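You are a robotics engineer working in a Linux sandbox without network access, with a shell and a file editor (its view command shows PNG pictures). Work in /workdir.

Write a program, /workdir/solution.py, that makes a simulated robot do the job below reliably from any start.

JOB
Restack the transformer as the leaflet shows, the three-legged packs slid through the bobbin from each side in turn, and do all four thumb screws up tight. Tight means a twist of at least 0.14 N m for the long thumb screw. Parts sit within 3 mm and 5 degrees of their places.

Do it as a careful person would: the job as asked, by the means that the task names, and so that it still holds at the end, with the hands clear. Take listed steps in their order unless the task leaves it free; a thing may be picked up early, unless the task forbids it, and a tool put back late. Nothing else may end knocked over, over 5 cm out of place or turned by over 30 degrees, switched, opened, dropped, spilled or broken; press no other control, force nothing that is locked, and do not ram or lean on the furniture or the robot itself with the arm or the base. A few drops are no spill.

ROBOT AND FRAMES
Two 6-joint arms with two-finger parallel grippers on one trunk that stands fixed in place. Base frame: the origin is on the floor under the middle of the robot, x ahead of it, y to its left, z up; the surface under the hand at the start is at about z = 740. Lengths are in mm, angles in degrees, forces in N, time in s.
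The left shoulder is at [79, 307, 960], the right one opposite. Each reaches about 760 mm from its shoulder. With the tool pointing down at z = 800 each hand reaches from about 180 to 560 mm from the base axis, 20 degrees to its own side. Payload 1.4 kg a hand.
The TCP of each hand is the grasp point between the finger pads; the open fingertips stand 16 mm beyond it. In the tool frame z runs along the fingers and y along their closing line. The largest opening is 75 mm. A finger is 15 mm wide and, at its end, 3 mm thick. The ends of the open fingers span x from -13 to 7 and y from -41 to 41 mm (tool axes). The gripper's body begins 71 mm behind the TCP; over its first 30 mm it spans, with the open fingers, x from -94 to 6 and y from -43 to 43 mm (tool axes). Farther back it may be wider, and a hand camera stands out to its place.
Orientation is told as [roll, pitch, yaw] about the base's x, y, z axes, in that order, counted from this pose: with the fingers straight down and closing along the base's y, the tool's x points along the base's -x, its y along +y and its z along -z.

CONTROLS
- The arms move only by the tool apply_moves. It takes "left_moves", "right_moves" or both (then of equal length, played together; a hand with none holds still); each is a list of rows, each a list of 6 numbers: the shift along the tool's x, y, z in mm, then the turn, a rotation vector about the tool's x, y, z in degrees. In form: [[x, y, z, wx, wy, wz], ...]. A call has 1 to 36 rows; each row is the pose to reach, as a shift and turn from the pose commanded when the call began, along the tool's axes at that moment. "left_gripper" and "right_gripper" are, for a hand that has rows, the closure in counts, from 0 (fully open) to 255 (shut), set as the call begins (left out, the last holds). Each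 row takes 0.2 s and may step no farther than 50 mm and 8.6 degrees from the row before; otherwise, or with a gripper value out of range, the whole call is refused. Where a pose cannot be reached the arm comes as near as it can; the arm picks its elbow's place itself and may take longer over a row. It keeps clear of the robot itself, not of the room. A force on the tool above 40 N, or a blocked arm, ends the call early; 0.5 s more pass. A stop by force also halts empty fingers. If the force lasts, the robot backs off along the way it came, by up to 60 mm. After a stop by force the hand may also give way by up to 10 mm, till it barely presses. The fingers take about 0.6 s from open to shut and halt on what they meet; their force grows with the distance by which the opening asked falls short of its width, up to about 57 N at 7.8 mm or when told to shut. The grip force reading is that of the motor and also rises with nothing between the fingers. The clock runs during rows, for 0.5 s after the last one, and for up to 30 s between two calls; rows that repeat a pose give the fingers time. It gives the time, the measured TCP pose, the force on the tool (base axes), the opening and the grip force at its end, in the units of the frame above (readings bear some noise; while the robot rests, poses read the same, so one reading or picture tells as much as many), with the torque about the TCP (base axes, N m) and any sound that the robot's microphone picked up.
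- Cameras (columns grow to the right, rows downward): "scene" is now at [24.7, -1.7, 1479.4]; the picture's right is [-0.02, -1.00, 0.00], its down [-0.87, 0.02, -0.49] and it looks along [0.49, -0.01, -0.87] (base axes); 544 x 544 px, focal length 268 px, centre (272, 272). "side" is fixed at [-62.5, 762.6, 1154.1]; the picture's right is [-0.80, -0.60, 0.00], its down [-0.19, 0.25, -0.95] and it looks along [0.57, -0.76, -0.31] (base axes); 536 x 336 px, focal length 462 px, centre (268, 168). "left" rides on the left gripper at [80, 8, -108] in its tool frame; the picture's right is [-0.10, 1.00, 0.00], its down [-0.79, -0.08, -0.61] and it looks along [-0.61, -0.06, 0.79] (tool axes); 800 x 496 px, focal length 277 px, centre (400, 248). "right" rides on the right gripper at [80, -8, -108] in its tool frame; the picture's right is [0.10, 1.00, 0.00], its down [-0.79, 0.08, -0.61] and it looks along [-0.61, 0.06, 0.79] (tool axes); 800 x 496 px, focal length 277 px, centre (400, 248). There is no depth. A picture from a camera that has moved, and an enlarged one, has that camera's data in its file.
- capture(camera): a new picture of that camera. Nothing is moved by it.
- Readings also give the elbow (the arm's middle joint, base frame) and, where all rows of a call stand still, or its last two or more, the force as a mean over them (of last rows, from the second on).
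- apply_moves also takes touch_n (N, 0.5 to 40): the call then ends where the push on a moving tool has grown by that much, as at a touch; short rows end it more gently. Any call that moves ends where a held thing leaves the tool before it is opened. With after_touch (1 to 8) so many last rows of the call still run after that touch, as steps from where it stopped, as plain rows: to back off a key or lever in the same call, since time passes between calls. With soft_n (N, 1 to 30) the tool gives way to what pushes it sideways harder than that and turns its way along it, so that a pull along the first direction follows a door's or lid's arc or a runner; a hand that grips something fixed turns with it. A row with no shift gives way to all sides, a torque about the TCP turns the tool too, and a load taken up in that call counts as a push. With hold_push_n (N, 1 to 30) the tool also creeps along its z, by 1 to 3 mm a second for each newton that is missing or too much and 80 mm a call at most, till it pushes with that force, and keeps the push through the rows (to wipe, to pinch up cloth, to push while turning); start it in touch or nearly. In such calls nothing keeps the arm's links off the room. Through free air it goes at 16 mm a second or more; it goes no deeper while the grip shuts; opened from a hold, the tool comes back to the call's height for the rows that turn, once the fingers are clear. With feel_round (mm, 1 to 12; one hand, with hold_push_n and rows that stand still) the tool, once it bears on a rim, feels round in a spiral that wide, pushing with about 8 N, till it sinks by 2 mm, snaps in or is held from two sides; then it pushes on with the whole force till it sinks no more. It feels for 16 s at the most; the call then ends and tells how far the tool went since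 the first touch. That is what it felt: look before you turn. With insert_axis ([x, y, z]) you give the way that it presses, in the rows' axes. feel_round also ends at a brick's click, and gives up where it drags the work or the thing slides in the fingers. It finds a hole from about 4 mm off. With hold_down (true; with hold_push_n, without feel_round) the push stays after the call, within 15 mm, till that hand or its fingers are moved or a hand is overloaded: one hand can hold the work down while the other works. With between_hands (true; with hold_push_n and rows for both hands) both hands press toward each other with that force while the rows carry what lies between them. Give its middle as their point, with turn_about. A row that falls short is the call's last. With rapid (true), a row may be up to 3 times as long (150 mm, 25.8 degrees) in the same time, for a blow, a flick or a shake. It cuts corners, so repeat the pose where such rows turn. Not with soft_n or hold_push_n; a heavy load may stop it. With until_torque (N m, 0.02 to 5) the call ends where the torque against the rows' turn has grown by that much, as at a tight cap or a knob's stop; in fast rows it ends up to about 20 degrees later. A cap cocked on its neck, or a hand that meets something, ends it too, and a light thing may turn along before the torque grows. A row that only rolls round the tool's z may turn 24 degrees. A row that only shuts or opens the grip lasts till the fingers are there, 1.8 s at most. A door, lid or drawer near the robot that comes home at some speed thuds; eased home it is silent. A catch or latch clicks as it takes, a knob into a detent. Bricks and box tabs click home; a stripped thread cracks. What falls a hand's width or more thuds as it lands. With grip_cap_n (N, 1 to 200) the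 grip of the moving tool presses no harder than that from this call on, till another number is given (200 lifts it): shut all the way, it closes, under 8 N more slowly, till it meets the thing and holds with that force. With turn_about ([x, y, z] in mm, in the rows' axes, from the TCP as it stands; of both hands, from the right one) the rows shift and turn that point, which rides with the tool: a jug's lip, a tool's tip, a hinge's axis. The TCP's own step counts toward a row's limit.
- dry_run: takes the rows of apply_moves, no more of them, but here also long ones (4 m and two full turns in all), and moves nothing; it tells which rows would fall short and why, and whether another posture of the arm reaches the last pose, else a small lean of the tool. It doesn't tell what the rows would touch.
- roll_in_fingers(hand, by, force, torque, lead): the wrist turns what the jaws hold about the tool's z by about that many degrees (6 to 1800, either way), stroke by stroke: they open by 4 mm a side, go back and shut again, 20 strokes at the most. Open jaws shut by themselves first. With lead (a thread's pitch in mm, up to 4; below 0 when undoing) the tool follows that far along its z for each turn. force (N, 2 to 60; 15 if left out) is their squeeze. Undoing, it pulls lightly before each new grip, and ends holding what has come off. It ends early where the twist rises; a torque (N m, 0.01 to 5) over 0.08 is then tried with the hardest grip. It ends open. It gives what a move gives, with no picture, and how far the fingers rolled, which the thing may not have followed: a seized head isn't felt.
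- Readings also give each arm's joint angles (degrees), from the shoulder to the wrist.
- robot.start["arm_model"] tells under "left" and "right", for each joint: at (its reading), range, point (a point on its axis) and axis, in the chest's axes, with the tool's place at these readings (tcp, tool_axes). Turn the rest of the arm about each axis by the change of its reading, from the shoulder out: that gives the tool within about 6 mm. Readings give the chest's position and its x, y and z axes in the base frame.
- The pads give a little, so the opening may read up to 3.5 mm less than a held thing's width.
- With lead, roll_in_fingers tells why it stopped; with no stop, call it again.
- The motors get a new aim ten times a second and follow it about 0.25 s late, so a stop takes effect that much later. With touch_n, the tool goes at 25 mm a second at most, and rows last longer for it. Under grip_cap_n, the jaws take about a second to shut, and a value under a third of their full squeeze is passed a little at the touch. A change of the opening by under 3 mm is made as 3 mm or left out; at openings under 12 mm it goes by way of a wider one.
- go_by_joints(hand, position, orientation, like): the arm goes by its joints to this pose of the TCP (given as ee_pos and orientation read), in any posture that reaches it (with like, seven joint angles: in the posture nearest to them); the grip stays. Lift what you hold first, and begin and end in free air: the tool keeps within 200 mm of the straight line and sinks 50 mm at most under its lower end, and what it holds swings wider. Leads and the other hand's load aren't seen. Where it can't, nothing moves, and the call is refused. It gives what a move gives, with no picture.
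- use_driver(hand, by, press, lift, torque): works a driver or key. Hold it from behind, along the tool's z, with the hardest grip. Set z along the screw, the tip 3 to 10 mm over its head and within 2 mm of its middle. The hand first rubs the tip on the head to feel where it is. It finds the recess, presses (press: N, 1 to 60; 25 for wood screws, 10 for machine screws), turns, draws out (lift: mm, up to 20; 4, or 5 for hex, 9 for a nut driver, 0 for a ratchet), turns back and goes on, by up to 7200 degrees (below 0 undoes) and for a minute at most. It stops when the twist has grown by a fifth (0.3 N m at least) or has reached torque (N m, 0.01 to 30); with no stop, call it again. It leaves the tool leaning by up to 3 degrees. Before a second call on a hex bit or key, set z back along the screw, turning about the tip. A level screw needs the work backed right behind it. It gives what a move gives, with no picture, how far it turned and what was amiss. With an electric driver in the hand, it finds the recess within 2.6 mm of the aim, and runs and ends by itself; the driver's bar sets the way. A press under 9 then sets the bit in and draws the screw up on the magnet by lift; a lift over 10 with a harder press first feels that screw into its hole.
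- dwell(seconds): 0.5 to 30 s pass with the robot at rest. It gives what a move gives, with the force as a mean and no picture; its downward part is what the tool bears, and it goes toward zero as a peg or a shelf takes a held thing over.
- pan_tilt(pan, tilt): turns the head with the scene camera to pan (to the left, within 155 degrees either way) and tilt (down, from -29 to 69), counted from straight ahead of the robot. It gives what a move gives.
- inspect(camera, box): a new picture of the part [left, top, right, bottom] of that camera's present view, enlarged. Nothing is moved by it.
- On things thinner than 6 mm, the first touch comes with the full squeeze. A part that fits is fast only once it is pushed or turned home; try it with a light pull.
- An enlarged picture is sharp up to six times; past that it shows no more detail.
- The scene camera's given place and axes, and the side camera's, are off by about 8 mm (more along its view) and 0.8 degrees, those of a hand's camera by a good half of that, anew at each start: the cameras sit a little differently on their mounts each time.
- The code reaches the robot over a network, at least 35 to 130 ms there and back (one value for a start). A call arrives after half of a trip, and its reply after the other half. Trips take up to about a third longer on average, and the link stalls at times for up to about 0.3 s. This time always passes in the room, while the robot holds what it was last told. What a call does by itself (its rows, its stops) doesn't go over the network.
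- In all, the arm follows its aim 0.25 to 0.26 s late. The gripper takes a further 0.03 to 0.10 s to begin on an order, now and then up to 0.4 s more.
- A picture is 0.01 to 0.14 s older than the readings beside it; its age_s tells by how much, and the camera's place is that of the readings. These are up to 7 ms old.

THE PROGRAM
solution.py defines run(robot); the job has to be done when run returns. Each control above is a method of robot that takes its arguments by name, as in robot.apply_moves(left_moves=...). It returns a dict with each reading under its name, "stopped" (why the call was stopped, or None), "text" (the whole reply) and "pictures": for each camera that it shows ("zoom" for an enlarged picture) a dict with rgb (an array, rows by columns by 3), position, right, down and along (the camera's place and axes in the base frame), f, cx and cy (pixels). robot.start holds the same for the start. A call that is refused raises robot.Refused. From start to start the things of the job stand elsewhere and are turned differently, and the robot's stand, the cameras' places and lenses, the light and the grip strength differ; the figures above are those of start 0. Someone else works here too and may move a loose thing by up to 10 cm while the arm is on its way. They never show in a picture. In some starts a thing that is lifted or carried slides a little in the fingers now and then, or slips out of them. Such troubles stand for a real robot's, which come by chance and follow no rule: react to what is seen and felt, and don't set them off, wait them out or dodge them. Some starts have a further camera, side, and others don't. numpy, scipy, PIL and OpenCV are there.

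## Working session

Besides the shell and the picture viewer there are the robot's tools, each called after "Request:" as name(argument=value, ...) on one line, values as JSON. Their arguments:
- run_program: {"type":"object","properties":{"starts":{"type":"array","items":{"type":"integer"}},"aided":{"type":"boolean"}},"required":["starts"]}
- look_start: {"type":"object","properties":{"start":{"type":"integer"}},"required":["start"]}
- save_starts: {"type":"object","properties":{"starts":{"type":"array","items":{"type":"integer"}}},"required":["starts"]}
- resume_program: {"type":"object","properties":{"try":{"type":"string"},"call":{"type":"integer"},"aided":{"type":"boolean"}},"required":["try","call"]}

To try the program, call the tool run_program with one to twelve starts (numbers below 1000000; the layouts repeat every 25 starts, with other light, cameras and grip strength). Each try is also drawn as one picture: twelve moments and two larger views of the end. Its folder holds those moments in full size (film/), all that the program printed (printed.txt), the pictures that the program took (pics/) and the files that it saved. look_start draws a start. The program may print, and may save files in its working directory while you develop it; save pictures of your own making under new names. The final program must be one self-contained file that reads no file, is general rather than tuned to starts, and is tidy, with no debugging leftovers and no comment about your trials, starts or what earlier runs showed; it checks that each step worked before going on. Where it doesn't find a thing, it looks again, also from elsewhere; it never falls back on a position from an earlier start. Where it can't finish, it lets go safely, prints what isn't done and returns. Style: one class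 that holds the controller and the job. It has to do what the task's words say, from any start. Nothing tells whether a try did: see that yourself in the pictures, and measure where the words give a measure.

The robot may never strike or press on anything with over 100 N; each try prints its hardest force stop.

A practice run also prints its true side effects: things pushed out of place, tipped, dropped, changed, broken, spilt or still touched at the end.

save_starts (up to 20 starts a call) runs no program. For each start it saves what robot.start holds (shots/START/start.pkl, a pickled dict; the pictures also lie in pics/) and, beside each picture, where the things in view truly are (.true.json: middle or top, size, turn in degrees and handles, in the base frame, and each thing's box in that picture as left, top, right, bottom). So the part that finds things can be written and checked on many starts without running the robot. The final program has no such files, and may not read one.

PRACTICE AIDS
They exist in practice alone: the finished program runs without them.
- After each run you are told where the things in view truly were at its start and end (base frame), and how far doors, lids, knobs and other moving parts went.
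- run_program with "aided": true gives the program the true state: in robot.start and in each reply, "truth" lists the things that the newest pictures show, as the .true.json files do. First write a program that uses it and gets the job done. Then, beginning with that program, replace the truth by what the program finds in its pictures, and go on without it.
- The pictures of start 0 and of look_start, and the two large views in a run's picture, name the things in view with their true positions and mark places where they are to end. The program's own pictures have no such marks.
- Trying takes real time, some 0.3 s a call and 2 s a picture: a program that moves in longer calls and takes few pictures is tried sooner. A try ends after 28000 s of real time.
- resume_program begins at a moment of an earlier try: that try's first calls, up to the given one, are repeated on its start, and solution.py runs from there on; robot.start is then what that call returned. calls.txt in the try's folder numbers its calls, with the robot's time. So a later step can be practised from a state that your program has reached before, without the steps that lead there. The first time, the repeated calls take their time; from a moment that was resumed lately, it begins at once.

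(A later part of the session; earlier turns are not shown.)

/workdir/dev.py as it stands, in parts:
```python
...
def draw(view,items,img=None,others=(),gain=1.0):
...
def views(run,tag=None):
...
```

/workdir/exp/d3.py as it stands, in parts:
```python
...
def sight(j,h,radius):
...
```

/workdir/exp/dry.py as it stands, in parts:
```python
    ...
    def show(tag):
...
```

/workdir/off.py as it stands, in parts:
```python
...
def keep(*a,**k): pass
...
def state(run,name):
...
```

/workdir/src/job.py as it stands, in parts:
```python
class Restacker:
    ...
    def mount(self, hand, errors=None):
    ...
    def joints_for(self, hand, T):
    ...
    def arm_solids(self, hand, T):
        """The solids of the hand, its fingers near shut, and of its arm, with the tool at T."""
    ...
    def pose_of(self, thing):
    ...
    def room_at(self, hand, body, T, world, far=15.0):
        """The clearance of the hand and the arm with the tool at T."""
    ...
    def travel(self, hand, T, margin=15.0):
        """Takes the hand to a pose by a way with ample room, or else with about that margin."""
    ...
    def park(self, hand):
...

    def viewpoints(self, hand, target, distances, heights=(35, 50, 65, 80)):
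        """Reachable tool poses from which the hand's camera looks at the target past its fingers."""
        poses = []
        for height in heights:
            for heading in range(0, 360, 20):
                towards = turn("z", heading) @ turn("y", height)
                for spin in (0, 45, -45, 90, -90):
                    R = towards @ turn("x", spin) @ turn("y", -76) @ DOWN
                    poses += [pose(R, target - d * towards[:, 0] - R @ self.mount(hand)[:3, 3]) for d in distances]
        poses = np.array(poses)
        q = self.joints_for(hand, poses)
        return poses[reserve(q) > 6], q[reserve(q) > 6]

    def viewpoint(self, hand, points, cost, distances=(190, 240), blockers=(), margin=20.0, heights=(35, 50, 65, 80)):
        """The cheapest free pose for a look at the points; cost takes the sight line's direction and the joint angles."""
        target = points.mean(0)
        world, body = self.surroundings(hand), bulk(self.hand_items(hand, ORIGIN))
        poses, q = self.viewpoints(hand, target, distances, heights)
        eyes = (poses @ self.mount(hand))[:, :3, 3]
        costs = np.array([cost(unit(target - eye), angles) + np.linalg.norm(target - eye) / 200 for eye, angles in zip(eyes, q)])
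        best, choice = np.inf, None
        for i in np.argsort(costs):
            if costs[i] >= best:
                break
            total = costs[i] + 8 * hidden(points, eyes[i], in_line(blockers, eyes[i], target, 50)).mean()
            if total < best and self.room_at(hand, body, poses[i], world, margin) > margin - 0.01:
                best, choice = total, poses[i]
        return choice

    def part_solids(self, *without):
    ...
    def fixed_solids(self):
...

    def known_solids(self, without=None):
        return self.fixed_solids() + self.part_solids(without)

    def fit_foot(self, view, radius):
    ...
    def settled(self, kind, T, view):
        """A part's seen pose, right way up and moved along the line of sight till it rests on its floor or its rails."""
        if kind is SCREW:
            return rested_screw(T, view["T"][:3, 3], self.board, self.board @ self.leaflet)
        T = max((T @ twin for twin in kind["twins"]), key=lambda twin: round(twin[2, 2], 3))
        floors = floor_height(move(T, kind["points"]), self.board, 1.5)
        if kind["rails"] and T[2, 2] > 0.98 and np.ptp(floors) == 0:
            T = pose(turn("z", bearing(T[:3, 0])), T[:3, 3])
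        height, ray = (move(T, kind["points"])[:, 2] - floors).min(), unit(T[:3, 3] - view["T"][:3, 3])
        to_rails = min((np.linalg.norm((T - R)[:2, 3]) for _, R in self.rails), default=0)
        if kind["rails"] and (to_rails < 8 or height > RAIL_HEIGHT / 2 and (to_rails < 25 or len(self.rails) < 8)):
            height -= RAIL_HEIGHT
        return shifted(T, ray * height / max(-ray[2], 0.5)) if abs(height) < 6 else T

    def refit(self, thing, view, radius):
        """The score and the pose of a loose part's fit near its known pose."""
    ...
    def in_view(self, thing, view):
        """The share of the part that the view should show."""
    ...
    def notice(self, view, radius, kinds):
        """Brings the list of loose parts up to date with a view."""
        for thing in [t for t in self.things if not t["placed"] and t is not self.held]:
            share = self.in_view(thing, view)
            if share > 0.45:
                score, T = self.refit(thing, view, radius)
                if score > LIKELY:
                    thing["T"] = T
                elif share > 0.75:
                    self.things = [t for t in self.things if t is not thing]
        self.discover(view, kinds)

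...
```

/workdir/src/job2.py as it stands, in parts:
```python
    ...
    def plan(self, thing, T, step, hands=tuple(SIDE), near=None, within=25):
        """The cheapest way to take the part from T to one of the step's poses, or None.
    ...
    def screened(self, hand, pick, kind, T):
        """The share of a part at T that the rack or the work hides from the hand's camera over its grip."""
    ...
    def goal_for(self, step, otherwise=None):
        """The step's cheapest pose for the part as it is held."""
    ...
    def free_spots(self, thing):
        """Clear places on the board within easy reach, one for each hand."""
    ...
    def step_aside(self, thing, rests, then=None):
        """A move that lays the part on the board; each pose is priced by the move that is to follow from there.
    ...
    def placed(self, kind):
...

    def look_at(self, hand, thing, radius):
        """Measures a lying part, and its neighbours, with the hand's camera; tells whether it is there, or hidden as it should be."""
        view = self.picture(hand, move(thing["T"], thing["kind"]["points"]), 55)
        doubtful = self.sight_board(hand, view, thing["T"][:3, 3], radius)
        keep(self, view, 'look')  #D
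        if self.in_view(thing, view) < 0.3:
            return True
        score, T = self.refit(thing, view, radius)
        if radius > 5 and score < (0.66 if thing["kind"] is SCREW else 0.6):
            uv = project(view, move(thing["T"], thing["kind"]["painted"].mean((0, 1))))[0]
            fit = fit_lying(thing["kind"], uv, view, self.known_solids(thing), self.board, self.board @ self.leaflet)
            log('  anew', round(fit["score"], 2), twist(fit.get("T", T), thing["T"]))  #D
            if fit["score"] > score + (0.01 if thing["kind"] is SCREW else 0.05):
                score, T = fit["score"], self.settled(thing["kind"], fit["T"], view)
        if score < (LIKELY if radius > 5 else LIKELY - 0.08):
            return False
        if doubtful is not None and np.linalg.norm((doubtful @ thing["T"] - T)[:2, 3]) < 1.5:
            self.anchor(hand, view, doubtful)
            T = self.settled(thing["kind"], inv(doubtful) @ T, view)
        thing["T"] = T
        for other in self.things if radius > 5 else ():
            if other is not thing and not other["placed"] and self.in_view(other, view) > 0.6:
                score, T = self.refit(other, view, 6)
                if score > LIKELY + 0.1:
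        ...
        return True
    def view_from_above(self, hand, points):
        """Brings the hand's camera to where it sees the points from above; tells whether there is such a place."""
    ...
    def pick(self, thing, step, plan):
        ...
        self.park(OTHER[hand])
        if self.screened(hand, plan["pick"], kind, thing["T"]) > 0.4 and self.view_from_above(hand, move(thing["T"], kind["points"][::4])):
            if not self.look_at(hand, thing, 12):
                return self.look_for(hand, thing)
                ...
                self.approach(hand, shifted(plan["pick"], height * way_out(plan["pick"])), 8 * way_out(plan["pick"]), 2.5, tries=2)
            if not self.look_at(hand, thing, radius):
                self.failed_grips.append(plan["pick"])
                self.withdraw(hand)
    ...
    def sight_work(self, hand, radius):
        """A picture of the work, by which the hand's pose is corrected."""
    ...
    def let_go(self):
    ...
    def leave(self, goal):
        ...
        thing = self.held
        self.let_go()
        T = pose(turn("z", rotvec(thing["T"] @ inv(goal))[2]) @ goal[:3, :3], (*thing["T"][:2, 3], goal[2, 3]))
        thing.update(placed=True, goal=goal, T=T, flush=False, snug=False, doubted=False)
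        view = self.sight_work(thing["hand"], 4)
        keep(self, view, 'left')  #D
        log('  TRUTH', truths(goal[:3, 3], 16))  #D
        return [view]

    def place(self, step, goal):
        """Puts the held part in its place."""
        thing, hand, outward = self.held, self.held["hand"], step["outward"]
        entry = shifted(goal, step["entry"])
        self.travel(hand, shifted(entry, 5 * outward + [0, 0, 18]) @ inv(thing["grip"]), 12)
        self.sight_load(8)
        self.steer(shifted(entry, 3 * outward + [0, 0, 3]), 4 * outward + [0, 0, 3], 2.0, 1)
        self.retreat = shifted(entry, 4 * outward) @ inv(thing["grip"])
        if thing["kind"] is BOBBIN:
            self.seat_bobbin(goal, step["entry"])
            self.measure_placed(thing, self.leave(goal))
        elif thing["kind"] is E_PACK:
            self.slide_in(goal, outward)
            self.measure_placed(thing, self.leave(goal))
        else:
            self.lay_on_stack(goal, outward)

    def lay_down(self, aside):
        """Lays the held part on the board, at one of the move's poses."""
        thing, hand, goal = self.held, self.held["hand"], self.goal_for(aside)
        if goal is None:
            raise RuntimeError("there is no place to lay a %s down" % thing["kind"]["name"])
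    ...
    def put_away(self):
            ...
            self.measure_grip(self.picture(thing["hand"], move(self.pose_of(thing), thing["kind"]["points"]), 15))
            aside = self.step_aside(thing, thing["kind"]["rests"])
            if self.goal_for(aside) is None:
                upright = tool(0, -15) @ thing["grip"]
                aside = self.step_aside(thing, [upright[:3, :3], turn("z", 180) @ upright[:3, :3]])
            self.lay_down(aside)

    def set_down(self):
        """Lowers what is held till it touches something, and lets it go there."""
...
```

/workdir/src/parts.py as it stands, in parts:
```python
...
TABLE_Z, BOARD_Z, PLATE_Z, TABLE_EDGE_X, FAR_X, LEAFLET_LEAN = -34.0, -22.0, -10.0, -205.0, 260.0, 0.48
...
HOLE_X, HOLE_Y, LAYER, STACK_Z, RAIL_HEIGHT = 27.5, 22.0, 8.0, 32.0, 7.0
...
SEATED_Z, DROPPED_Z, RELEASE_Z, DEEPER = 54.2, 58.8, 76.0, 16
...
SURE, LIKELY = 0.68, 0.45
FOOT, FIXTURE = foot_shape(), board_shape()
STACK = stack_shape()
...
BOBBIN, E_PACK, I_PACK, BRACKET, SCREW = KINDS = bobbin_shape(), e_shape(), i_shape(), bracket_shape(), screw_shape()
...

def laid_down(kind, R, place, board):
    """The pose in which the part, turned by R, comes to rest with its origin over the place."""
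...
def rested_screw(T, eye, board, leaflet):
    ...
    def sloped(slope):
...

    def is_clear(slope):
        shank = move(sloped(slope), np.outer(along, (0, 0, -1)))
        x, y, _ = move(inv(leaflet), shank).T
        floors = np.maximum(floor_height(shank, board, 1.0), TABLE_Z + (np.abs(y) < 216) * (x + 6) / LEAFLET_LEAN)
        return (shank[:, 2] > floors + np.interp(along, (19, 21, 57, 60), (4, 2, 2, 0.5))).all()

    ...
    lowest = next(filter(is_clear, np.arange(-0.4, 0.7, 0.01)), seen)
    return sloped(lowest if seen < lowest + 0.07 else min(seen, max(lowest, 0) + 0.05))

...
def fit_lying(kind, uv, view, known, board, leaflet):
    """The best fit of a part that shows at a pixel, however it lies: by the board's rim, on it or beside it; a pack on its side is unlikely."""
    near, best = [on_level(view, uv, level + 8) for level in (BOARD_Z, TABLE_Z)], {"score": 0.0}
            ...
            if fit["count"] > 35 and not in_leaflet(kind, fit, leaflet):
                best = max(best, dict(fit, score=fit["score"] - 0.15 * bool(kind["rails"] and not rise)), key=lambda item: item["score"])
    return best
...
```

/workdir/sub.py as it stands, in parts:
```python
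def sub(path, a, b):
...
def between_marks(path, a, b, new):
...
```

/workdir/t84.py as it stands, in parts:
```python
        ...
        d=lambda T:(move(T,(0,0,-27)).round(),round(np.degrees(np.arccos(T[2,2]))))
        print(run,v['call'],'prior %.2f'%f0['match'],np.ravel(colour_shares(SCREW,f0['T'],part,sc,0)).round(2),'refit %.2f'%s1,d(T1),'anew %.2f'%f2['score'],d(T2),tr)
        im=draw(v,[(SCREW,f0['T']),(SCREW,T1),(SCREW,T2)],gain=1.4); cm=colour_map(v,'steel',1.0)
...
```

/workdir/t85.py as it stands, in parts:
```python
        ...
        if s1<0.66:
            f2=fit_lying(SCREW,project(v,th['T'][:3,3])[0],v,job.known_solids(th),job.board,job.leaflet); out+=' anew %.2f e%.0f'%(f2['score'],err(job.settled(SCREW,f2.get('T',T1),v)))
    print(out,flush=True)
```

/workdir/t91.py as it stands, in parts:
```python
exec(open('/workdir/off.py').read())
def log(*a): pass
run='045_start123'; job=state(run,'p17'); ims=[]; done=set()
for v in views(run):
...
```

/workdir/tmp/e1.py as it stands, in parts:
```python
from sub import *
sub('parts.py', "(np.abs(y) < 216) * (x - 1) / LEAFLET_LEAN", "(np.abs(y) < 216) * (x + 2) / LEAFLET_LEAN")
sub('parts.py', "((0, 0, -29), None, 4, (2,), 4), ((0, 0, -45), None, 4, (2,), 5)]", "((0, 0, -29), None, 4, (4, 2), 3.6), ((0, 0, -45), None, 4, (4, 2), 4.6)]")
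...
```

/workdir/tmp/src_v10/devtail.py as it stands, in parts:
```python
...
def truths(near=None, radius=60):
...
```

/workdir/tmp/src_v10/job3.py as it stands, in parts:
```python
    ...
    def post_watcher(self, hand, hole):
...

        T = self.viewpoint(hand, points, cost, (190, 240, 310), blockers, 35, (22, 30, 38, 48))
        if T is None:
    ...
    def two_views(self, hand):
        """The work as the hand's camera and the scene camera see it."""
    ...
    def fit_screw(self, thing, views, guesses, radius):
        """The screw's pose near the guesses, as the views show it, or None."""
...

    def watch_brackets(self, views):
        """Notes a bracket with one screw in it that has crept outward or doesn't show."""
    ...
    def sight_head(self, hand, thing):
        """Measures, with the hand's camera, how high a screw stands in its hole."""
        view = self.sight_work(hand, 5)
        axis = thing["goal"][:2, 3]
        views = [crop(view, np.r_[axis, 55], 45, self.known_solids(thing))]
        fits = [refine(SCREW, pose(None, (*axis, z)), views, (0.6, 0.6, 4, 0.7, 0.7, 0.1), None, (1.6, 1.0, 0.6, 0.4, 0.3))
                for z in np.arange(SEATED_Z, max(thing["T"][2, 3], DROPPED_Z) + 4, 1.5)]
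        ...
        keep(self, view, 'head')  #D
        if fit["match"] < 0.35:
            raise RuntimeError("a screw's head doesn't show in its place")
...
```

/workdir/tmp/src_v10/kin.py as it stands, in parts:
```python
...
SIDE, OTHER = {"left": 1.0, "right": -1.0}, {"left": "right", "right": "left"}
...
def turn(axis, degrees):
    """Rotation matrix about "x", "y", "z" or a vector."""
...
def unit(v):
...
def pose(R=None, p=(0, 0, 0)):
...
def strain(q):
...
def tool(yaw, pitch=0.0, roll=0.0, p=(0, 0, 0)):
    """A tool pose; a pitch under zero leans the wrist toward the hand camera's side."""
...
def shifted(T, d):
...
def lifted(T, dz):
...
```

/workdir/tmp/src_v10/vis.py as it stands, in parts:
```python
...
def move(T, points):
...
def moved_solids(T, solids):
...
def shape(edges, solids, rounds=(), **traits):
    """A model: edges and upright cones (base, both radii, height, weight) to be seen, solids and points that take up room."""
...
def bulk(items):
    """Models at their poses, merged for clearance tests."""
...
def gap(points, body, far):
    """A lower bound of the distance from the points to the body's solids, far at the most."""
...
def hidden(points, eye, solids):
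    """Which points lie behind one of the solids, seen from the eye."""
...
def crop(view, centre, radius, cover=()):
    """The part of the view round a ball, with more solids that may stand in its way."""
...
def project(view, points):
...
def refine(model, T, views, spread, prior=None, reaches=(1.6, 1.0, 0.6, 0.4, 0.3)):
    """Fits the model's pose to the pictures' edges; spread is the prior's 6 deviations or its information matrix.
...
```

View /workdir/tmp/a.png

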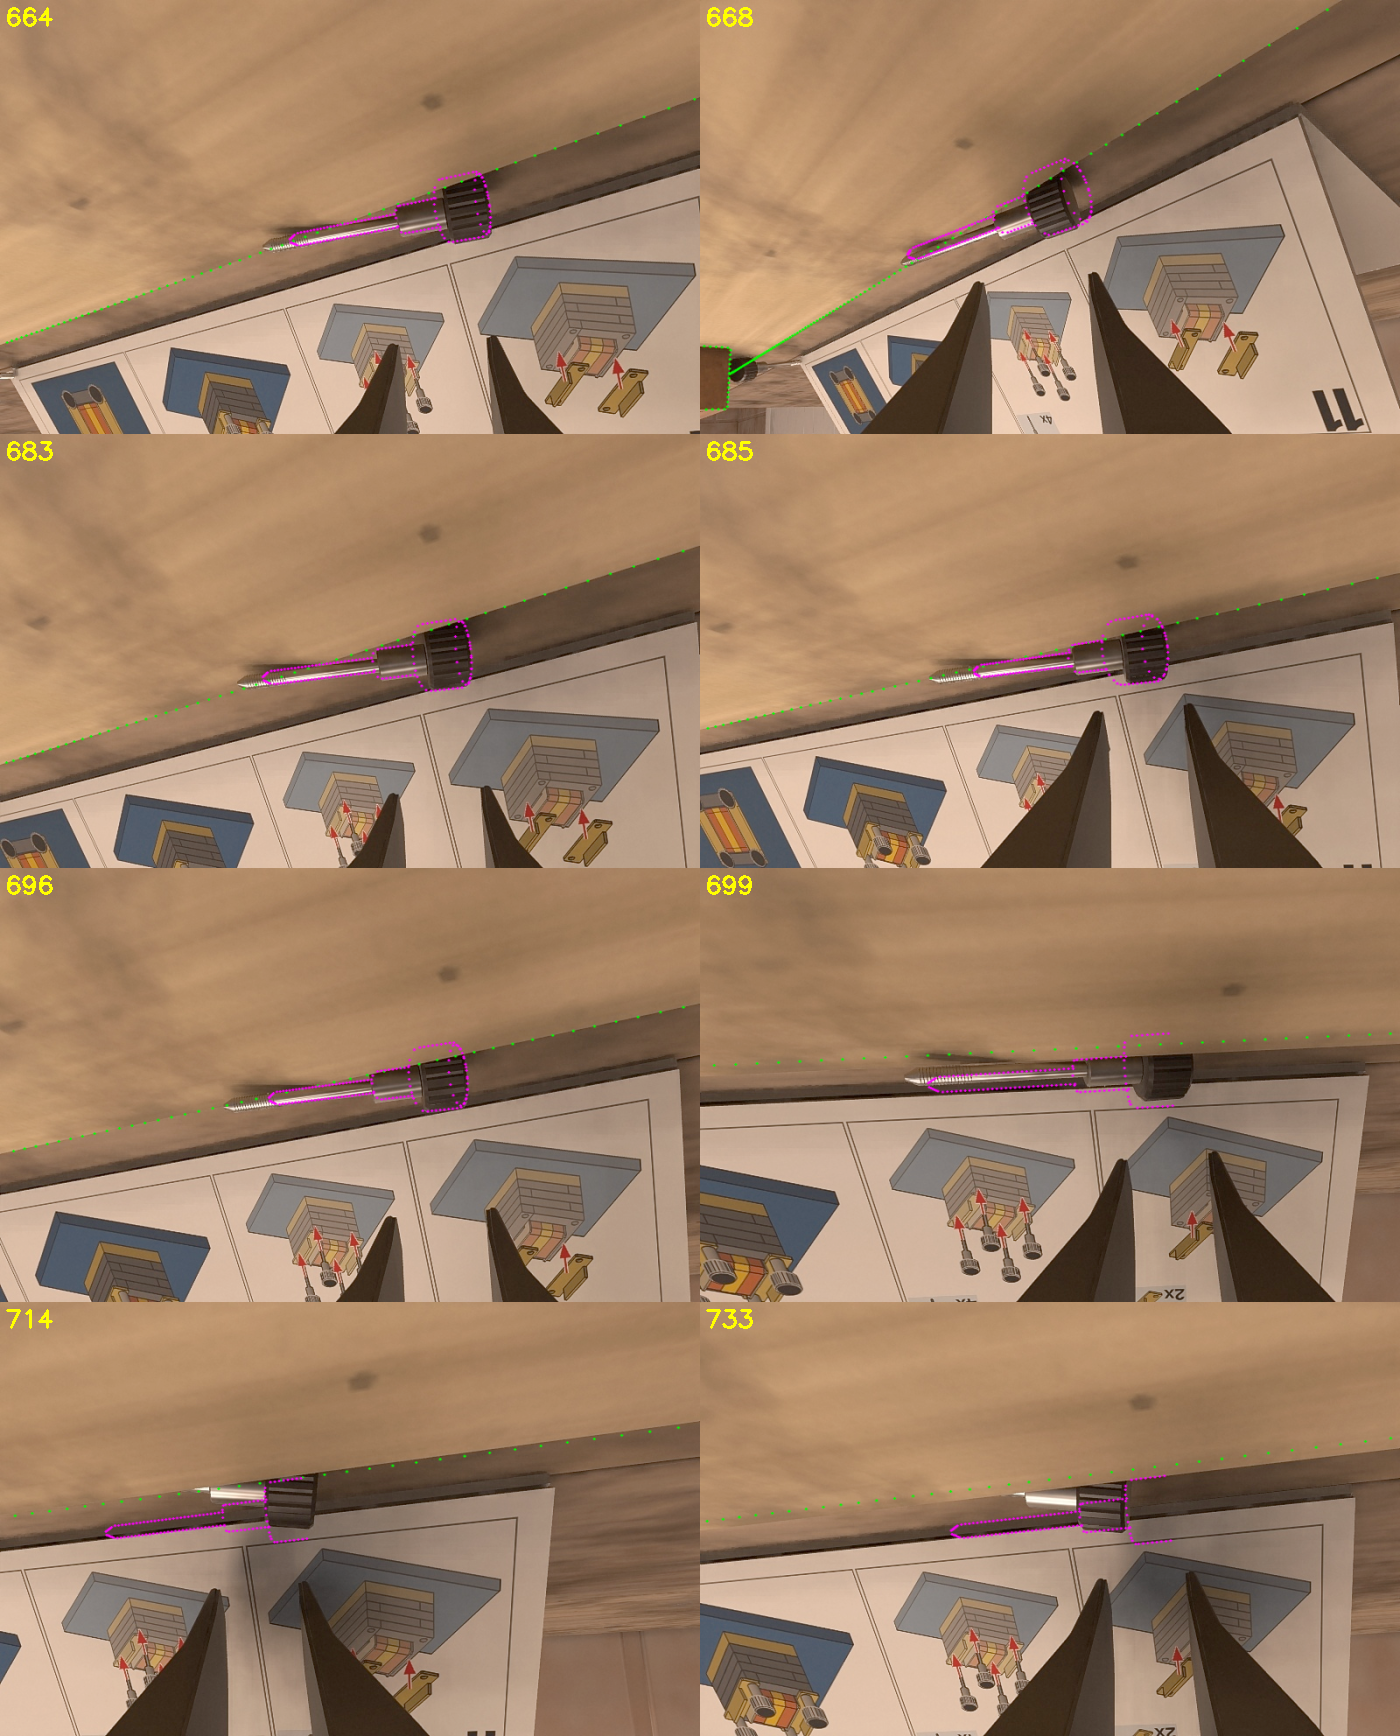

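```bash
cd /workdir && python3 - <<'E'
from sub import *
sub('job.py','''    def known_solids(self, without=None):
        return self.fixed_solids() + self.part_solids(without)
''','''    def known_solids(self, thing=None):
        """All that may hide a part: the board too, if the part lies beside it."""
        board = moved_solids(lifted(self.board, -0.5), FIXTURE["solids"][:1]) if thing and off_board(self.pose_of(thing)) else []
        return self.fixed_solids() + self.part_solids(thing) + board
''')
sub('parts.py','''def laid_down(kind''','''def off_board(T):
    return T[2, 3] < BOARD_Z - 1.5


def laid_down(kind''')
sub('parts.py','''    def is_clear(slope):
''','''    def is_clear(slope, spare=0.0):
''')
sub('parts.py','''        return (shank[:, 2] > floors + np.interp(along, (19, 21, 57, 60), (4, 2, 2, 0.5))).all()''','''        return (shank[:, 2] - spare > floors + np.interp(along, (19, 21, 57, 60), (4, 2, 2, 0.5))).all()''')
sub('parts.py','''    return sloped(lowest if seen < lowest + 0.07 else min(seen, max(lowest, 0) + 0.05))''',
'''    return sloped(lowest if seen < lowest + 0.07 else min(seen, max(lowest, 0) + 0.05) if is_clear(seen, 3.0) else seen)''')
sub('parts.py','''    """The best fit of a part that shows at a pixel, however it lies: by the board's rim, on it or beside it; a pack on its side is unlikely."""''',
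'''    """The best fit of a part that shows at a pixel, however it lies: by the board's rim, on it or beside it.
    A pack on its side is unlikely, and so is a screw that points along the line of sight."""''')
sub('parts.py','''                best = max(best, dict(fit, score=fit["score"] - 0.15 * bool(kind["rails"] and not rise)), key=lambda item: item["score"])''',
'''                end_on = kind is SCREW and unit(view["T"][:3, 3] - fit["T"][:3, 3]) @ fit["T"][:3, 2] > 0.8
                best = max(best, dict(fit, score=fit["score"] - 0.15 * bool(end_on or kind["rails"] and not rise)), key=lambda item: item["score"])''')
sub('job2.py','''    def look_at(self, hand, thing, radius):
        """Measures a lying part, and its neighbours, with the hand's camera; tells whether it is there, or hidden as it should be."""''',
'''    def look_at(self, hand, thing, radius, known=False):
        """Measures a lying part, and its neighbours, with the hand's camera; tells whether it is there, or hidden as it should be.
        One that is known from a better view is not sought anew, unless it doesn't show."""''')
sub('job2.py','''        if radius > 5 and score < (0.66 if thing["kind"] is SCREW else 0.6):''','''        if radius > 5 and score < (LIKELY if known else 0.66 if thing["kind"] is SCREW else 0.6):''')
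sub('job2.py','''        if self.screened(hand, plan["pick"], kind, thing["T"]) > 0.4 and self.view_from_above(hand, move(thing["T"], kind["points"][::4])):
            if not''','''        known = off_board(thing["T"]) or self.screened(hand, plan["pick"], kind, thing["T"]) > 0.4
        known = known and self.view_from_above(hand, move(thing["T"], kind["points"][::4]))
        if known:
            if not''')
sub('job2.py','''            if not self.look_at(hand, thing, radius):
                self.failed_grips''','''            if not self.look_at(hand, thing, min(radius, 8) if known else radius, known):
                self.failed_grips''')
E
cat > t92.py <<'E'
exec(open('/workdir/off.py').read())
def log(*a): pass
run='045_start123'; job=state(run,'p17'); ims=[]; done=set()
th=[t for t in job.things if not t['placed'] and t['T'][1,3]>50][0]
print('prior',th['T'][:3,3].round(1),move(th['T'],(0,0,-60)).round(1))
for h in SIDE:
    T=job.viewpoint(h,move(th['T'],SCREW['points'][::4]),lambda d,q:strain(q)+3*d[2],(190,240),job.fixed_solids(),30,(50,65,80,90))
    if T is not None: print(h,(T@job.mount(h))[:3,3].round(),job.joints_for(h,T).round())
for v in views(run):
    if v['call'] in (664,668,683,685,696,699,714,733) and v['tag']=='look' and v['call'] not in done:
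        done.add(v['call'])
        job.things=[dict(t,kind=KINDS[t['kind']]) for t in v['things']]
        th=[t for t in job.things if not t['placed'] and t['T'][1,3]>50][0]
        th['T']=laid_down(SCREW,turn('z',float(sys.argv[1]))@turn('y',90),(158,132),job.board)
        s,T=job.refit(th,v,8)
        uv=project(v,th['T'][:3,3])[0]; f2=fit_lying(SCREW,uv,v,job.known_solids(th),job.board,job.leaflet); T2=job.settled(SCREW,f2.get('T',T),v)
        d=lambda T:(T[:3,3].round(),move(T,(0,0,-60)).round())
        print(v['call'],'inview %.2f'%job.in_view(th,v),d(th['T']),'refit %.2f'%s,d(T),'anew %.2f'%f2['score'],d(T2))
        im=draw(v,[(FIXTURE,job.board),(SCREW,T)],gain=1.4); im=cv2.resize(im,(500,int(500*im.shape[0]/im.shape[1])),interpolation=cv2.INTER_AREA); cv2.putText(im,str(v['call']),(5,25),0,0.8,(255,255,0),2); ims.append(im)
show(ims,2)
E
export OMP_NUM_THREADS=1; python3 t92.py 72
```

```text
prior [162.7 133.7 -25. ] [136.   80.1 -22. ]
left [ 55. 121. 193.] [ -2.  57.  58.  44. 101. -93.]
664 inview 0.83 (array([158., 132., -25.]), array([140.,  75., -18.])) refit 0.71 (array([162., 135., -25.]), array([135.,  81., -18.])) anew 0.69 (array([162., 135., -25.]), array([138.,  80., -19.]))
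668 inview 0.92 (array([158., 132., -25.]), array([140.,  75., -18.])) refit 0.72 (array([162., 136., -25.]), array([136.,  82., -18.])) anew 0.72 (array([162., 136., -25.]), array([136.,  82., -18.]))
683 inview 0.92 (array([158., 132., -25.]), array([140.,  75., -18.])) refit 0.69 (array([155., 132., -25.]), array([134.,  76., -20.])) anew 0.64 (array([162., 129., -25.]), array([135.,  76., -17.]))
685 inview 0.83 (array([158., 132., -25.]), array([140.,  75., -18.])) refit 0.70 (array([162., 131., -25.]), array([138.,  76., -19.])) anew 0.72 (array([162., 131., -25.]), array([138.,  76., -19.]))
696 inview 0.83 (array([158., 132., -25.]), array([140.,  75., -18.])) refit 0.67 (array([159., 129., -25.]), array([139.,  73., -19.])) anew 0.63 (array([157., 128., -25.]), array([161.,  68., -32.]))
699 inview 0.75 (array([158., 132., -25.]), array([140.,  75., -18.])) refit 0.56 (array([172., 134., -25.]), array([163.,  74., -22.])) anew 0.68 (array([166., 131., -25.]), array([156.,  72., -22.]))
714 inview 0.79 (array([158., 132., -25.]), array([140.,  75., -18.])) refit 0.63 (array([170., 126., -25.]), array([162.,  67., -22.])) anew 0.53 (array([169., 141., -25.]), array([162.,  82., -22.]))
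733 inview 0.79 (array([158., 132., -25.]), array([140.,  75., -18.])) refit 0.71 (array([176., 125., -25.]), array([170.,  65., -22.])) anew 0.71 (array([176., 125., -25.]), array([170.,  65., -22.]))
```

View /workdir/tmp/a.png

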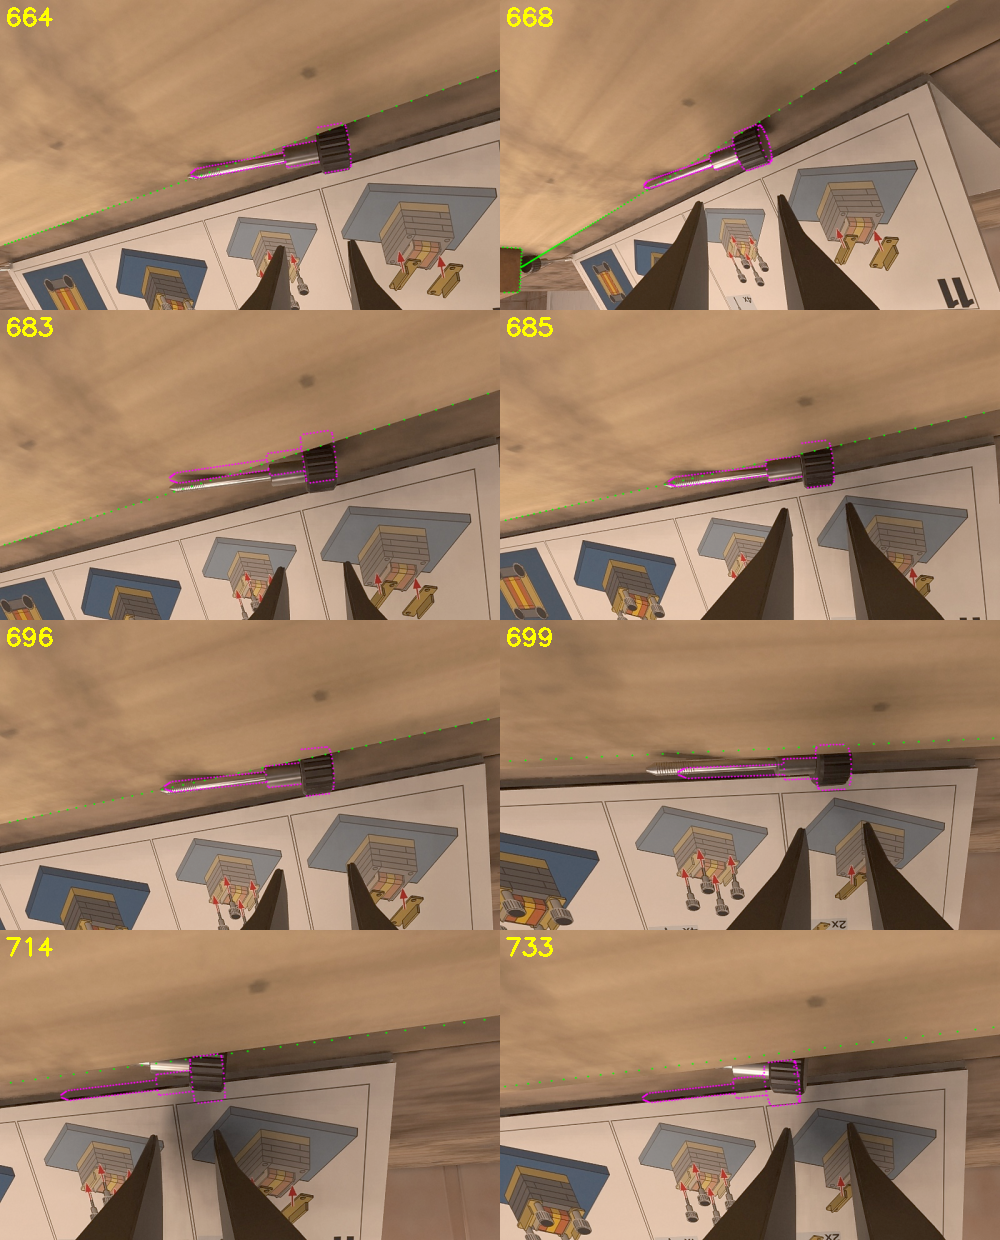

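```bash
cd /workdir && python3 - <<'E'
from sub import *
sub('job2.py','''        thing["T"] = T
        for other in self.things if radius > 5 else ():''','''        if known and off_board(T):  # a grazing look tells little about the distance
            ahead = unit((T - view["T"])[:3, 3] * [1, 1, 0])
            farther = ahead @ (T - thing["T"])[:3, 3]
            T = shifted(T, ahead * (np.clip(farther, -2.5, 2.5) - farther))
        thing["T"] = T
        for other in self.things if radius > 5 else ():''')
sub('job.py','''        to_rails = min((np.linalg.norm((T - R)[:2, 3]) for _, R in self.rails), default=0)
        if kind["rails"] and (to_rails < 8 or height > RAIL_HEIGHT / 2 and (to_rails < 25 or len(self.rails) < 8)):
            height -= RAIL_HEIGHT
        return shifted(T, ray * height / max(-ray[2], 0.5)) if abs(height) < 6 else T
''','''        fall = ray / max(-ray[2], 0.5)
        if kind["rails"] and self.on_rails(kind, T, shifted(T, fall * height)):
            height -= RAIL_HEIGHT
        return shifted(T, fall * height) if abs(height) < (9 if kind["rails"] and (floors == BOARD_Z).all() else 6) else T

    def on_rails(self, kind, T, on_floor):
        """Whether a pack seen at T lies on rails: on its own, on some that leave it no room on the floor, or on some not yet known."""
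        if min((np.linalg.norm((T - R)[:2, 3]) for model, R in self.rails if model is kind["rails"]), default=0) < 8:
            return True
        blocked = gap(bulk(self.rails)["points"], bulk([(kind, lifted(on_floor, 3))]), 1) < -0.8
        return blocked or (T - on_floor)[2, 3] > RAIL_HEIGHT / 2 and len(self.rails) < 8
''')
between_marks('job2.py','''            aside = self.step_aside(thing, thing["kind"]["rests"])
''','''    def set_down(self):''','''            aside = self.step_aside(thing, thing["kind"]["rests"])
            if self.goal_for(aside) is not None:
                return self.lay_down(aside)
            self.travel(thing["hand"], tool(0, -15, 0, (*self.free_spots(thing)[thing["hand"] == "right"], 70)), 12)
            self.set_down()

''')
sub('job.py','''    def viewpoint(self, hand, points, cost, distances=(190, 240), blockers=(), margin=20.0, heights=(35, 50, 65, 80)):
        """The cheapest free pose for a look at the points; cost takes the sight line's direction and the joint angles."""''',
'''    def viewpoint(self, hand, points, cost, distances, blockers, margin, heights, shared=False):
        """The cheapest free pose for a look at the points; cost takes the sight line's direction and the joint angles.
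        If the look is shared with the scene camera, the arm keeps out of that one's way."""''')
sub('job.py','''            if total < best and self.room_at(hand, body, poses[i], world, margin) > margin - 0.01:
''','''            if total < best and shared:
                total += 5 * hidden(points, self.scene_pose[:3, 3], self.arm_solids(hand, poses[i])).mean()
            if total < best and self.room_at(hand, body, poses[i], world, margin) > margin - 0.01:
''')
sub('job.py','''    def viewpoints(self, hand, target, distances, heights=(35, 50, 65, 80)):''','''    def viewpoints(self, hand, target, distances, heights):''')
sub('job3.py','''blockers, 35, (22, 30, 38, 48))''','''blockers, 35, (22, 30, 38, 48), True)''')
between_marks('job3.py','''        self.let_go()
        for _ in range(2):
''','''    def watch_brackets''','''        self.let_go()
        for _ in range(2):
            views = self.two_views(OTHER[hand])
            height = self.height_in_hole(thing, goal[:2, 3], views)
            for view in views:  #D
                keep(self, view, 'left')  #D
            if height is not None:
                thing.update(placed=True, goal=goal, T=pose(None, (*goal[:2, 3], height)), tightened=0)
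                return self.watch_brackets(views)
            self.park(hand)
        raise RuntimeError("a screw doesn't stand in its hole")

    def height_in_hole(self, thing, axis, views):
        """The height at which both views, or else the first alone, show a screw standing in its hole, or None."""
        T = self.fit_screw(thing, views, [pose(None, (*axis, z)) for z in (60, 68, 76)], 8)
        if T is not None and np.linalg.norm(move(T, (0, 0, STACK_Z - T[2, 3]))[:2] - axis) < 3:
            return T[2, 3]
        fit = self.fit_head(thing, axis, views[0], RELEASE_Z)
        return fit["T"][2, 3] if fit["match"] > 0.5 and fit["count"] > 40 else None

    def fit_head(self, thing, axis, view, highest):
        """The best fit of a screw that stands upright in its hole."""
        views = [crop(view, np.r_[axis, 55], 45, self.known_solids(thing))]
        fit = max((refine(SCREW, pose(None, (*axis, z)), views, (0.6, 0.6, 4, 0.7, 0.7, 0.1), None, (1.6, 1.0, 0.6, 0.4, 0.3))
                   for z in np.arange(SEATED_Z, highest + 4, 1.5)), key=evidence)
        log('  head', round(fit["match"], 2), fit["count"], fit["T"][:3, 3], truths(np.r_[axis, 30], 14))  #D
        return fit

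''')
between_marks('job3.py','''        view = self.sight_work(hand, 5)
        axis = thing["goal"][:2, 3]
''','''        if fit["match"] < 0.35:''','''        axis = thing["goal"][:2, 3]
        fit = self.fit_head(thing, axis, self.sight_work(hand, 5), max(thing["T"][2, 3], DROPPED_Z))
''')
E
cat > t93.py <<'E'
exec(open('/workdir/off.py').read())
def log(*a): pass
for run in ('045_start105','045_start101','045_start113','045_start119'):
  job=state(run,'p1'); job.work=STACK; seen=set()
  for v in views(run):
    if v['tag']=='left' and v['T'][2,3]<400 and v['call'] not in seen:
        job.things=[dict(t,kind=KINDS[t['kind']]) for t in v['things']]
        if len(job.placed(BRACKET))<2 or len([t for t in job.things if t['kind']['rails']]): continue
        seen.add(v['call'])
        out=[]
        for x,y in ((1,-1),(1,1),(-1,1),(-1,-1)):
            ax=np.array([x*HOLE_X,y*HOLE_Y]); th=min([t for t in job.things if t['kind'] is SCREW],key=lambda t:np.linalg.norm(t['T'][:2,3]-ax))
            if np.linalg.norm(th['T'][:2,3]-ax)>8: th={'T':pose(None,(0,0,50))}
            f=job.fit_head(th,ax,v,RELEASE_Z); out.append((round(float(f['match']),2),f['count'],round(f['T'][2,3])))
        print(run,v['call'],len(job.placed(SCREW)),out)
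E
export OMP_NUM_THREADS=1; python3 t93.py; ./lr.sh 045_start112 0 2000 "gripped 0|TROUBLE" | head
```

```text
045_start105 359 0 [(0.12, 25, 55), (0.18, 18, 59), (0.15, 79, 68), (0.29, 73, 55)]
045_start105 444 0 [(0.32, 79, 59), (0.15, 54, 54), (0.13, 46, 78), (0.22, 76, 58)]
045_start105 447 0 [(0.24, 79, 59), (0.1, 53, 54), (0.15, 47, 77), (0.2, 76, 58)]
045_start101 335 0 [(0.14, 18, 55), (0.16, 29, 54), (0.12, 64, 56), (0.22, 67, 66)]
045_start101 344 0 [(0.2, 15, 57), (0.17, 29, 54), (0.13, 65, 54), (0.18, 66, 64)]
045_start101 442 0 [(0.46, 79, 58), (0.16, 85, 63), (0.23, 76, 59), (0.15, 50, 62)]
045_start101 479 1 [(0.52, 44, 59), (0.49, 77, 57), (0.23, 90, 75), (0.12, 49, 58)]
045_start101 558 2 [(0.38, 74, 58), (0.5, 76, 58), (0.58, 68, 59), (0.13, 74, 55)]
045_start101 591 3 [(0.32, 71, 57), (0.49, 69, 57), (0.5, 72, 57), (0.58, 67, 58)]
045_start113 363 0 [(0.16, 24, 70), (0.18, 20, 77), (0.24, 68, 75), (0.22, 76, 56)]
045_start113 446 0 [(0.61, 57, 59), (0.12, 72, 54), (0.18, 76, 55), (0.14, 50, 62)]
045_start113 499 1 [(0.37, 77, 58), (0.5, 77, 59), (0.14, 44, 55), (0.15, 53, 54)]
045_start113 567 2 [(0.34, 70, 56), (0.52, 70, 58), (0.57, 80, 58), (0.12, 72, 54)]
045_start113 638 3 [(0.43, 83, 58), (0.58, 63, 58), (0.57, 48, 59), (0.44, 84, 58)]
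045_start119 446 0 [(0.29, 76, 76), (0.25, 85, 63), (0.16, 88, 58), (0.18, 79, 71)]
045_start119 541 0 [(0.3, 14, 71), (0.21, 19, 62), (0.17, 91, 78), (0.19, 83, 65)]
045_start119 618 0 [(0.43, 81, 59), (0.12, 71, 56), (0.17, 73, 58), (0.09, 48, 80)]
045_start119 685 1 [(0.45, 79, 58), (0.58, 75, 58), (0.13, 47, 75), (0.17, 73, 55)]
045_start119 688 1 [(0.48, 79, 58), (0.59, 75, 58), (0.13, 49, 59), (0.18, 73, 55)]
045_start119 728 2 [(0.63, 82, 58), (0.52, 77, 58), (0.49, 75, 58), (0.23, 30, 76)]
045_start119 782 3 [(0.5, 80, 58), (0.6, 83, 59), (0.62, 45, 58), (0.42, 83, 58)]
167 TROUBLE the right arm was stopped: stopped in row 8 (right hand): the held thing left the tool; the commanded pose is now the 
185 gripped 0.0 39.3
235 TROUBLE a straight pack doesn't lie in its place [] 
260 gripped 0.0 41.7
335 TROUBLE a three-legged pack doesn't go all the way in [] 
417 TROUBLE a three-legged pack doesn't go all the way in [] 
528 TROUBLE a three-legged pack doesn't enter the bobbin [] 
634 TROUBLE a three-legged pack doesn't enter the bobbin [] 
723 gripped 0.0 41.5
729 TROUBLE no hand can take a straight pack [] 
```

```bash
cd /workdir && python3 - <<'E'
from sub import *
sub('job3.py','''        for _ in range(2):
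            views = self.two_views(OTHER[hand])
            height =''','''        for attempt in range(3):
            if attempt == 1:
                self.park(hand)
            elif attempt == 2:
                self.view_from_above(OTHER[hand], lifted(goal, DROPPED_Z - RELEASE_Z)[None, :3, 3])
            views = self.two_views(OTHER[hand])
            height =''')
sub('job3.py','''                return self.watch_brackets(views)
            self.park(hand)
''','''                return self.watch_brackets(views)
''')
sub('job3.py','''fit["match"] > 0.5 and fit["count"] > 40 else None

    def fit_head''','''fit["match"] > 0.4 and fit["count"] > 40 else None

    def fit_head''')
E
head -20 src/kin.py; cat final.py; cat build.sh; cat exp/full.py; cat t72.py; ls runs/045_start105/*.pkl runs/045_start123/*p17* runs/045_start121/*.pkl | tr '\n' ' '
```

```text
from contextlib import suppress
from functools import lru_cache

import numpy as np
import cv2
from scipy.spatial import ConvexHull
from scipy.spatial.transform import Rotation as Rot

DOWN = np.diag([-1.0, 1.0, -1.0])
SIDE, OTHER = {"left": 1.0, "right": -1.0}, {"left": "right", "right": "left"}
TABLE_HEIGHT = 740.0
LIMITS = np.array([[-140, 140], [-88, 118], [14, 175], [-88, 88], [2, 178], [-118, 118]], float)
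HAND_BALLS = np.array([(0, 0, 0, 12), (-20, 0, -40, 47), (-44, 0, -80, 59), (-44, 0, -125, 36), (-44, 0, -166, 32), (80, 0, -108, 10)], float)


def turn(axis, degrees):
    """Rotation matrix about "x", "y", "z" or a vector."""
    v = np.eye(3)["xyz".index(axis)] if isinstance(axis, str) else unit(axis)
    return cv2.Rodrigues(v * np.radians(degrees))[0]

"""Builds the clean solution.py from src/."""
import re, subprocess, sys
out = sys.argv[1] if len(sys.argv) > 1 else '/workdir/solution.py'
text = ''.join(open('/workdir/src/%s.py' % n).read() for n in ('kin', 'vis', 'parts', 'job', 'job2', 'job3'))
text = ''.join(l for l in text.splitlines(True) if not l.rstrip().endswith('#D'))
text = text.rstrip('\n') + '\n\n\ndef run(robot):\n    Restacker(robot).do_job()\n'
compile(text, out, 'exec')
open(out, 'w').write(text)
print(len(text.splitlines()), 'lines'); print(subprocess.run([sys.executable, '-m', 'pyflakes', out], capture_output=True, text=True))
print([l for l in text.splitlines() if re.search(r'\b(log|keep|truths|tell|checkpoint|trace)\(', l) and 'np.log' not in l])
#!/bin/bash
# usage: build.sh main_file [state.pkl]
cd /workdir
cat src/kin.py src/vis.py src/parts.py src/job.py $(ls src/job2.py src/job3.py 2>/dev/null) src/devtail.py $1 > solution.py
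if [ -n "$2" ]; then echo "RESUME = '$(realpath $2)'" >> solution.py; else echo "RESUME = None" >> solution.py; fi
python3 -m py_compile solution.py && python3 -m pyflakes solution.py 2>/dev/null
true
def main(job):
    job.do_job()
    log('END', job.progress())
BUDGET, TROUBLES = 6500, 9
exec(open('/workdir/t70.py').read().split("if __name__")[0])
import pickle
L=[]
def log(*a):
    if a[0]=='  found': L.append(a)
for run in [RUNS[int(s)] for s in sys.argv[1:]]:
    job=state(run,'p1'); v=first_view(run)
    job.things=[]; job.rails=[]; job.ghosts=[]; v["cover"]=v["cover"]+moved_solids(inv(job.foot_pose()),TRUNK["solids"]); L.clear(); t0=time.time(); job.leaflet=find_leaflet(v)
    job.discover(v,KINDS)
    foot=v['foot']; tr=[(t['name'],np.array(t['centre'])-foot) for t in (v['truth'] or []) if 'board' not in t['name'] and 'foot' not in t['name'] and 'corners' not in t] if foot is not None else []
    bad=[]; cs=[]
    for t in job.things:
        c=move(t['T'],(0,0,-27 if t['kind'] is SCREW else 0)); d=min([np.linalg.norm((p-c)[:2]) for n,p in tr],default=0); cs.append(c)
        if d>9 or (t['kind']['rails'] and t['T'][2,2]<0.98): bad.append((t['kind']['name'][:5],c.round().tolist(),round(d)))
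    miss=[(n[:5],p.round().tolist()) for n,p in tr if min(np.linalg.norm((p-c)[:2]) for c in cs)>9 and abs(p[1])<520]
    print(run,[job.missing(k) for k in KINDS],'bad',bad,'miss',miss,twist(job.leaflet,ORIGIN)[[0,1,5]].round(),round(time.time()-t0),flush=True)
    pickle.dump(([_flat(t) for t in job.things],job.leaflet),open(f'first_{run}.pkl','wb'))
runs/045_start105/state_0043_p1.pkl runs/045_start105/state_0072_p2.pkl runs/045_start105/state_0091_p3.pkl runs/045_start105/state_0122_p4.pkl runs/045_start105/state_0144_p5.pkl runs/045_start105/state_0173_p6.pkl runs/045_start105/state_0193_p7.pkl runs/045_start105/state_0224_p8.pkl runs/045_start105/state_0253_p9.pkl runs/045_start105/state_0282_p10.pkl runs/045_start105/state_0293_p11.pkl runs/045_start105/state_0328_p12.pkl runs/045_start105/state_0359_p13.pkl runs/045_start105/state_0387_p14.pkl runs/045_start105/state_0398_p15.pkl runs/045_start105/views.pkl runs/045_start121/state_0040_p1.pkl runs/045_start121/views.pkl runs/045_start123/state_0660_p17.pkl 
```

```bash
cd /workdir && sed -i '1i """Restacks a transformer with two arms: the parts are found by fitting their edges in the pictures, and steered home by sight."""' src/kin.py && python3 final.py tmp/clean.py && cat > unused.py <<'E'
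import ast,sys,re
src=open(sys.argv[1]).read(); tree=ast.parse(src)
loads={n.id for n in ast.walk(tree) if isinstance(n,ast.Name) and isinstance(n.ctx,ast.Load)}|{n.attr for n in ast.walk(tree) if isinstance(n,ast.Attribute) and isinstance(n.ctx,ast.Load)}
for n in ast.walk(tree):
    if isinstance(n,ast.FunctionDef):
        if n.name not in loads and n.name not in('run','__init__'): print('unused def',n.name)
        L={m.id for m in ast.walk(n) if isinstance(m,ast.Name) and isinstance(m.ctx,ast.Load)}
        for m in ast.walk(n):
            if isinstance(m,ast.Name) and isinstance(m.ctx,ast.Store) and m.id not in L and m.id!='_': print('unused var',n.name,m.id,m.lineno)
        for a in n.args.args:
            if a.arg not in L and a.arg!='self': print('unused arg',n.name,a.arg)
    if isinstance(n,ast.Attribute) and isinstance(n.ctx,ast.Store) and n.attr not in loads: print('unused attr',n.attr)
for n in tree.body:
    if isinstance(n,ast.Assign):
        for m in ast.walk(n):
            if isinstance(m,ast.Name) and isinstance(m.ctx,ast.Store) and m.id not in loads: print('unused global',m.id)
    if isinstance(n,(ast.Import,ast.ImportFrom)):
        for a in n.names:
            if (a.asname or a.name) not in loads: print('unused import',a.name)
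import builtins
stores={n.id for n in ast.walk(tree) if isinstance(n,ast.Name) and isinstance(n.ctx,ast.Store)}|{n.name for n in ast.walk(tree) if isinstance(n,(ast.FunctionDef,ast.ClassDef,ast.ExceptHandler))}|{a.arg for n in ast.walk(tree) if isinstance(n,ast.arguments) for a in n.args+[x for x in (n.vararg,n.kwarg) if x]}|{a.asname or a.name for n in ast.walk(tree) if isinstance(n,(ast.Import,ast.ImportFrom)) for a in n.names}
print('undefined',{n.id for n in ast.walk(tree) if isinstance(n,ast.Name) and isinstance(n.ctx,ast.Load)}-stores-set(dir(builtins)))
print('longest',sorted(((len(l),i+1) for i,l in enumerate(src.splitlines())),reverse=True)[:12])
E
python3 unused.py tmp/clean.py; cat src/devtail.py | sed -n '/^def run/,$p'; export OMP_NUM_THREADS=1; (python3 t72.py 0 3 5 12 18 23 > tmp/t72.txt 2>&1 &) ; printf 'def main(job):\n    job.do_job()\n    log("END", job.progress())\nBUDGET, TROUBLES = 500, 3\n' > exp/short.py; ./build.sh exp/short.py runs/045_start123/state_0660_p17.pkl
```

```text
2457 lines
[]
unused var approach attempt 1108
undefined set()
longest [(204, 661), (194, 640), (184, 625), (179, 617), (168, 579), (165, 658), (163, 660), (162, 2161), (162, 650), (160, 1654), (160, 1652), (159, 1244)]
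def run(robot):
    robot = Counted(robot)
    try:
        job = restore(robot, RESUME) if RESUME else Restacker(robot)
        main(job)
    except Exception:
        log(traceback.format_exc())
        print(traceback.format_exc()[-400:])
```

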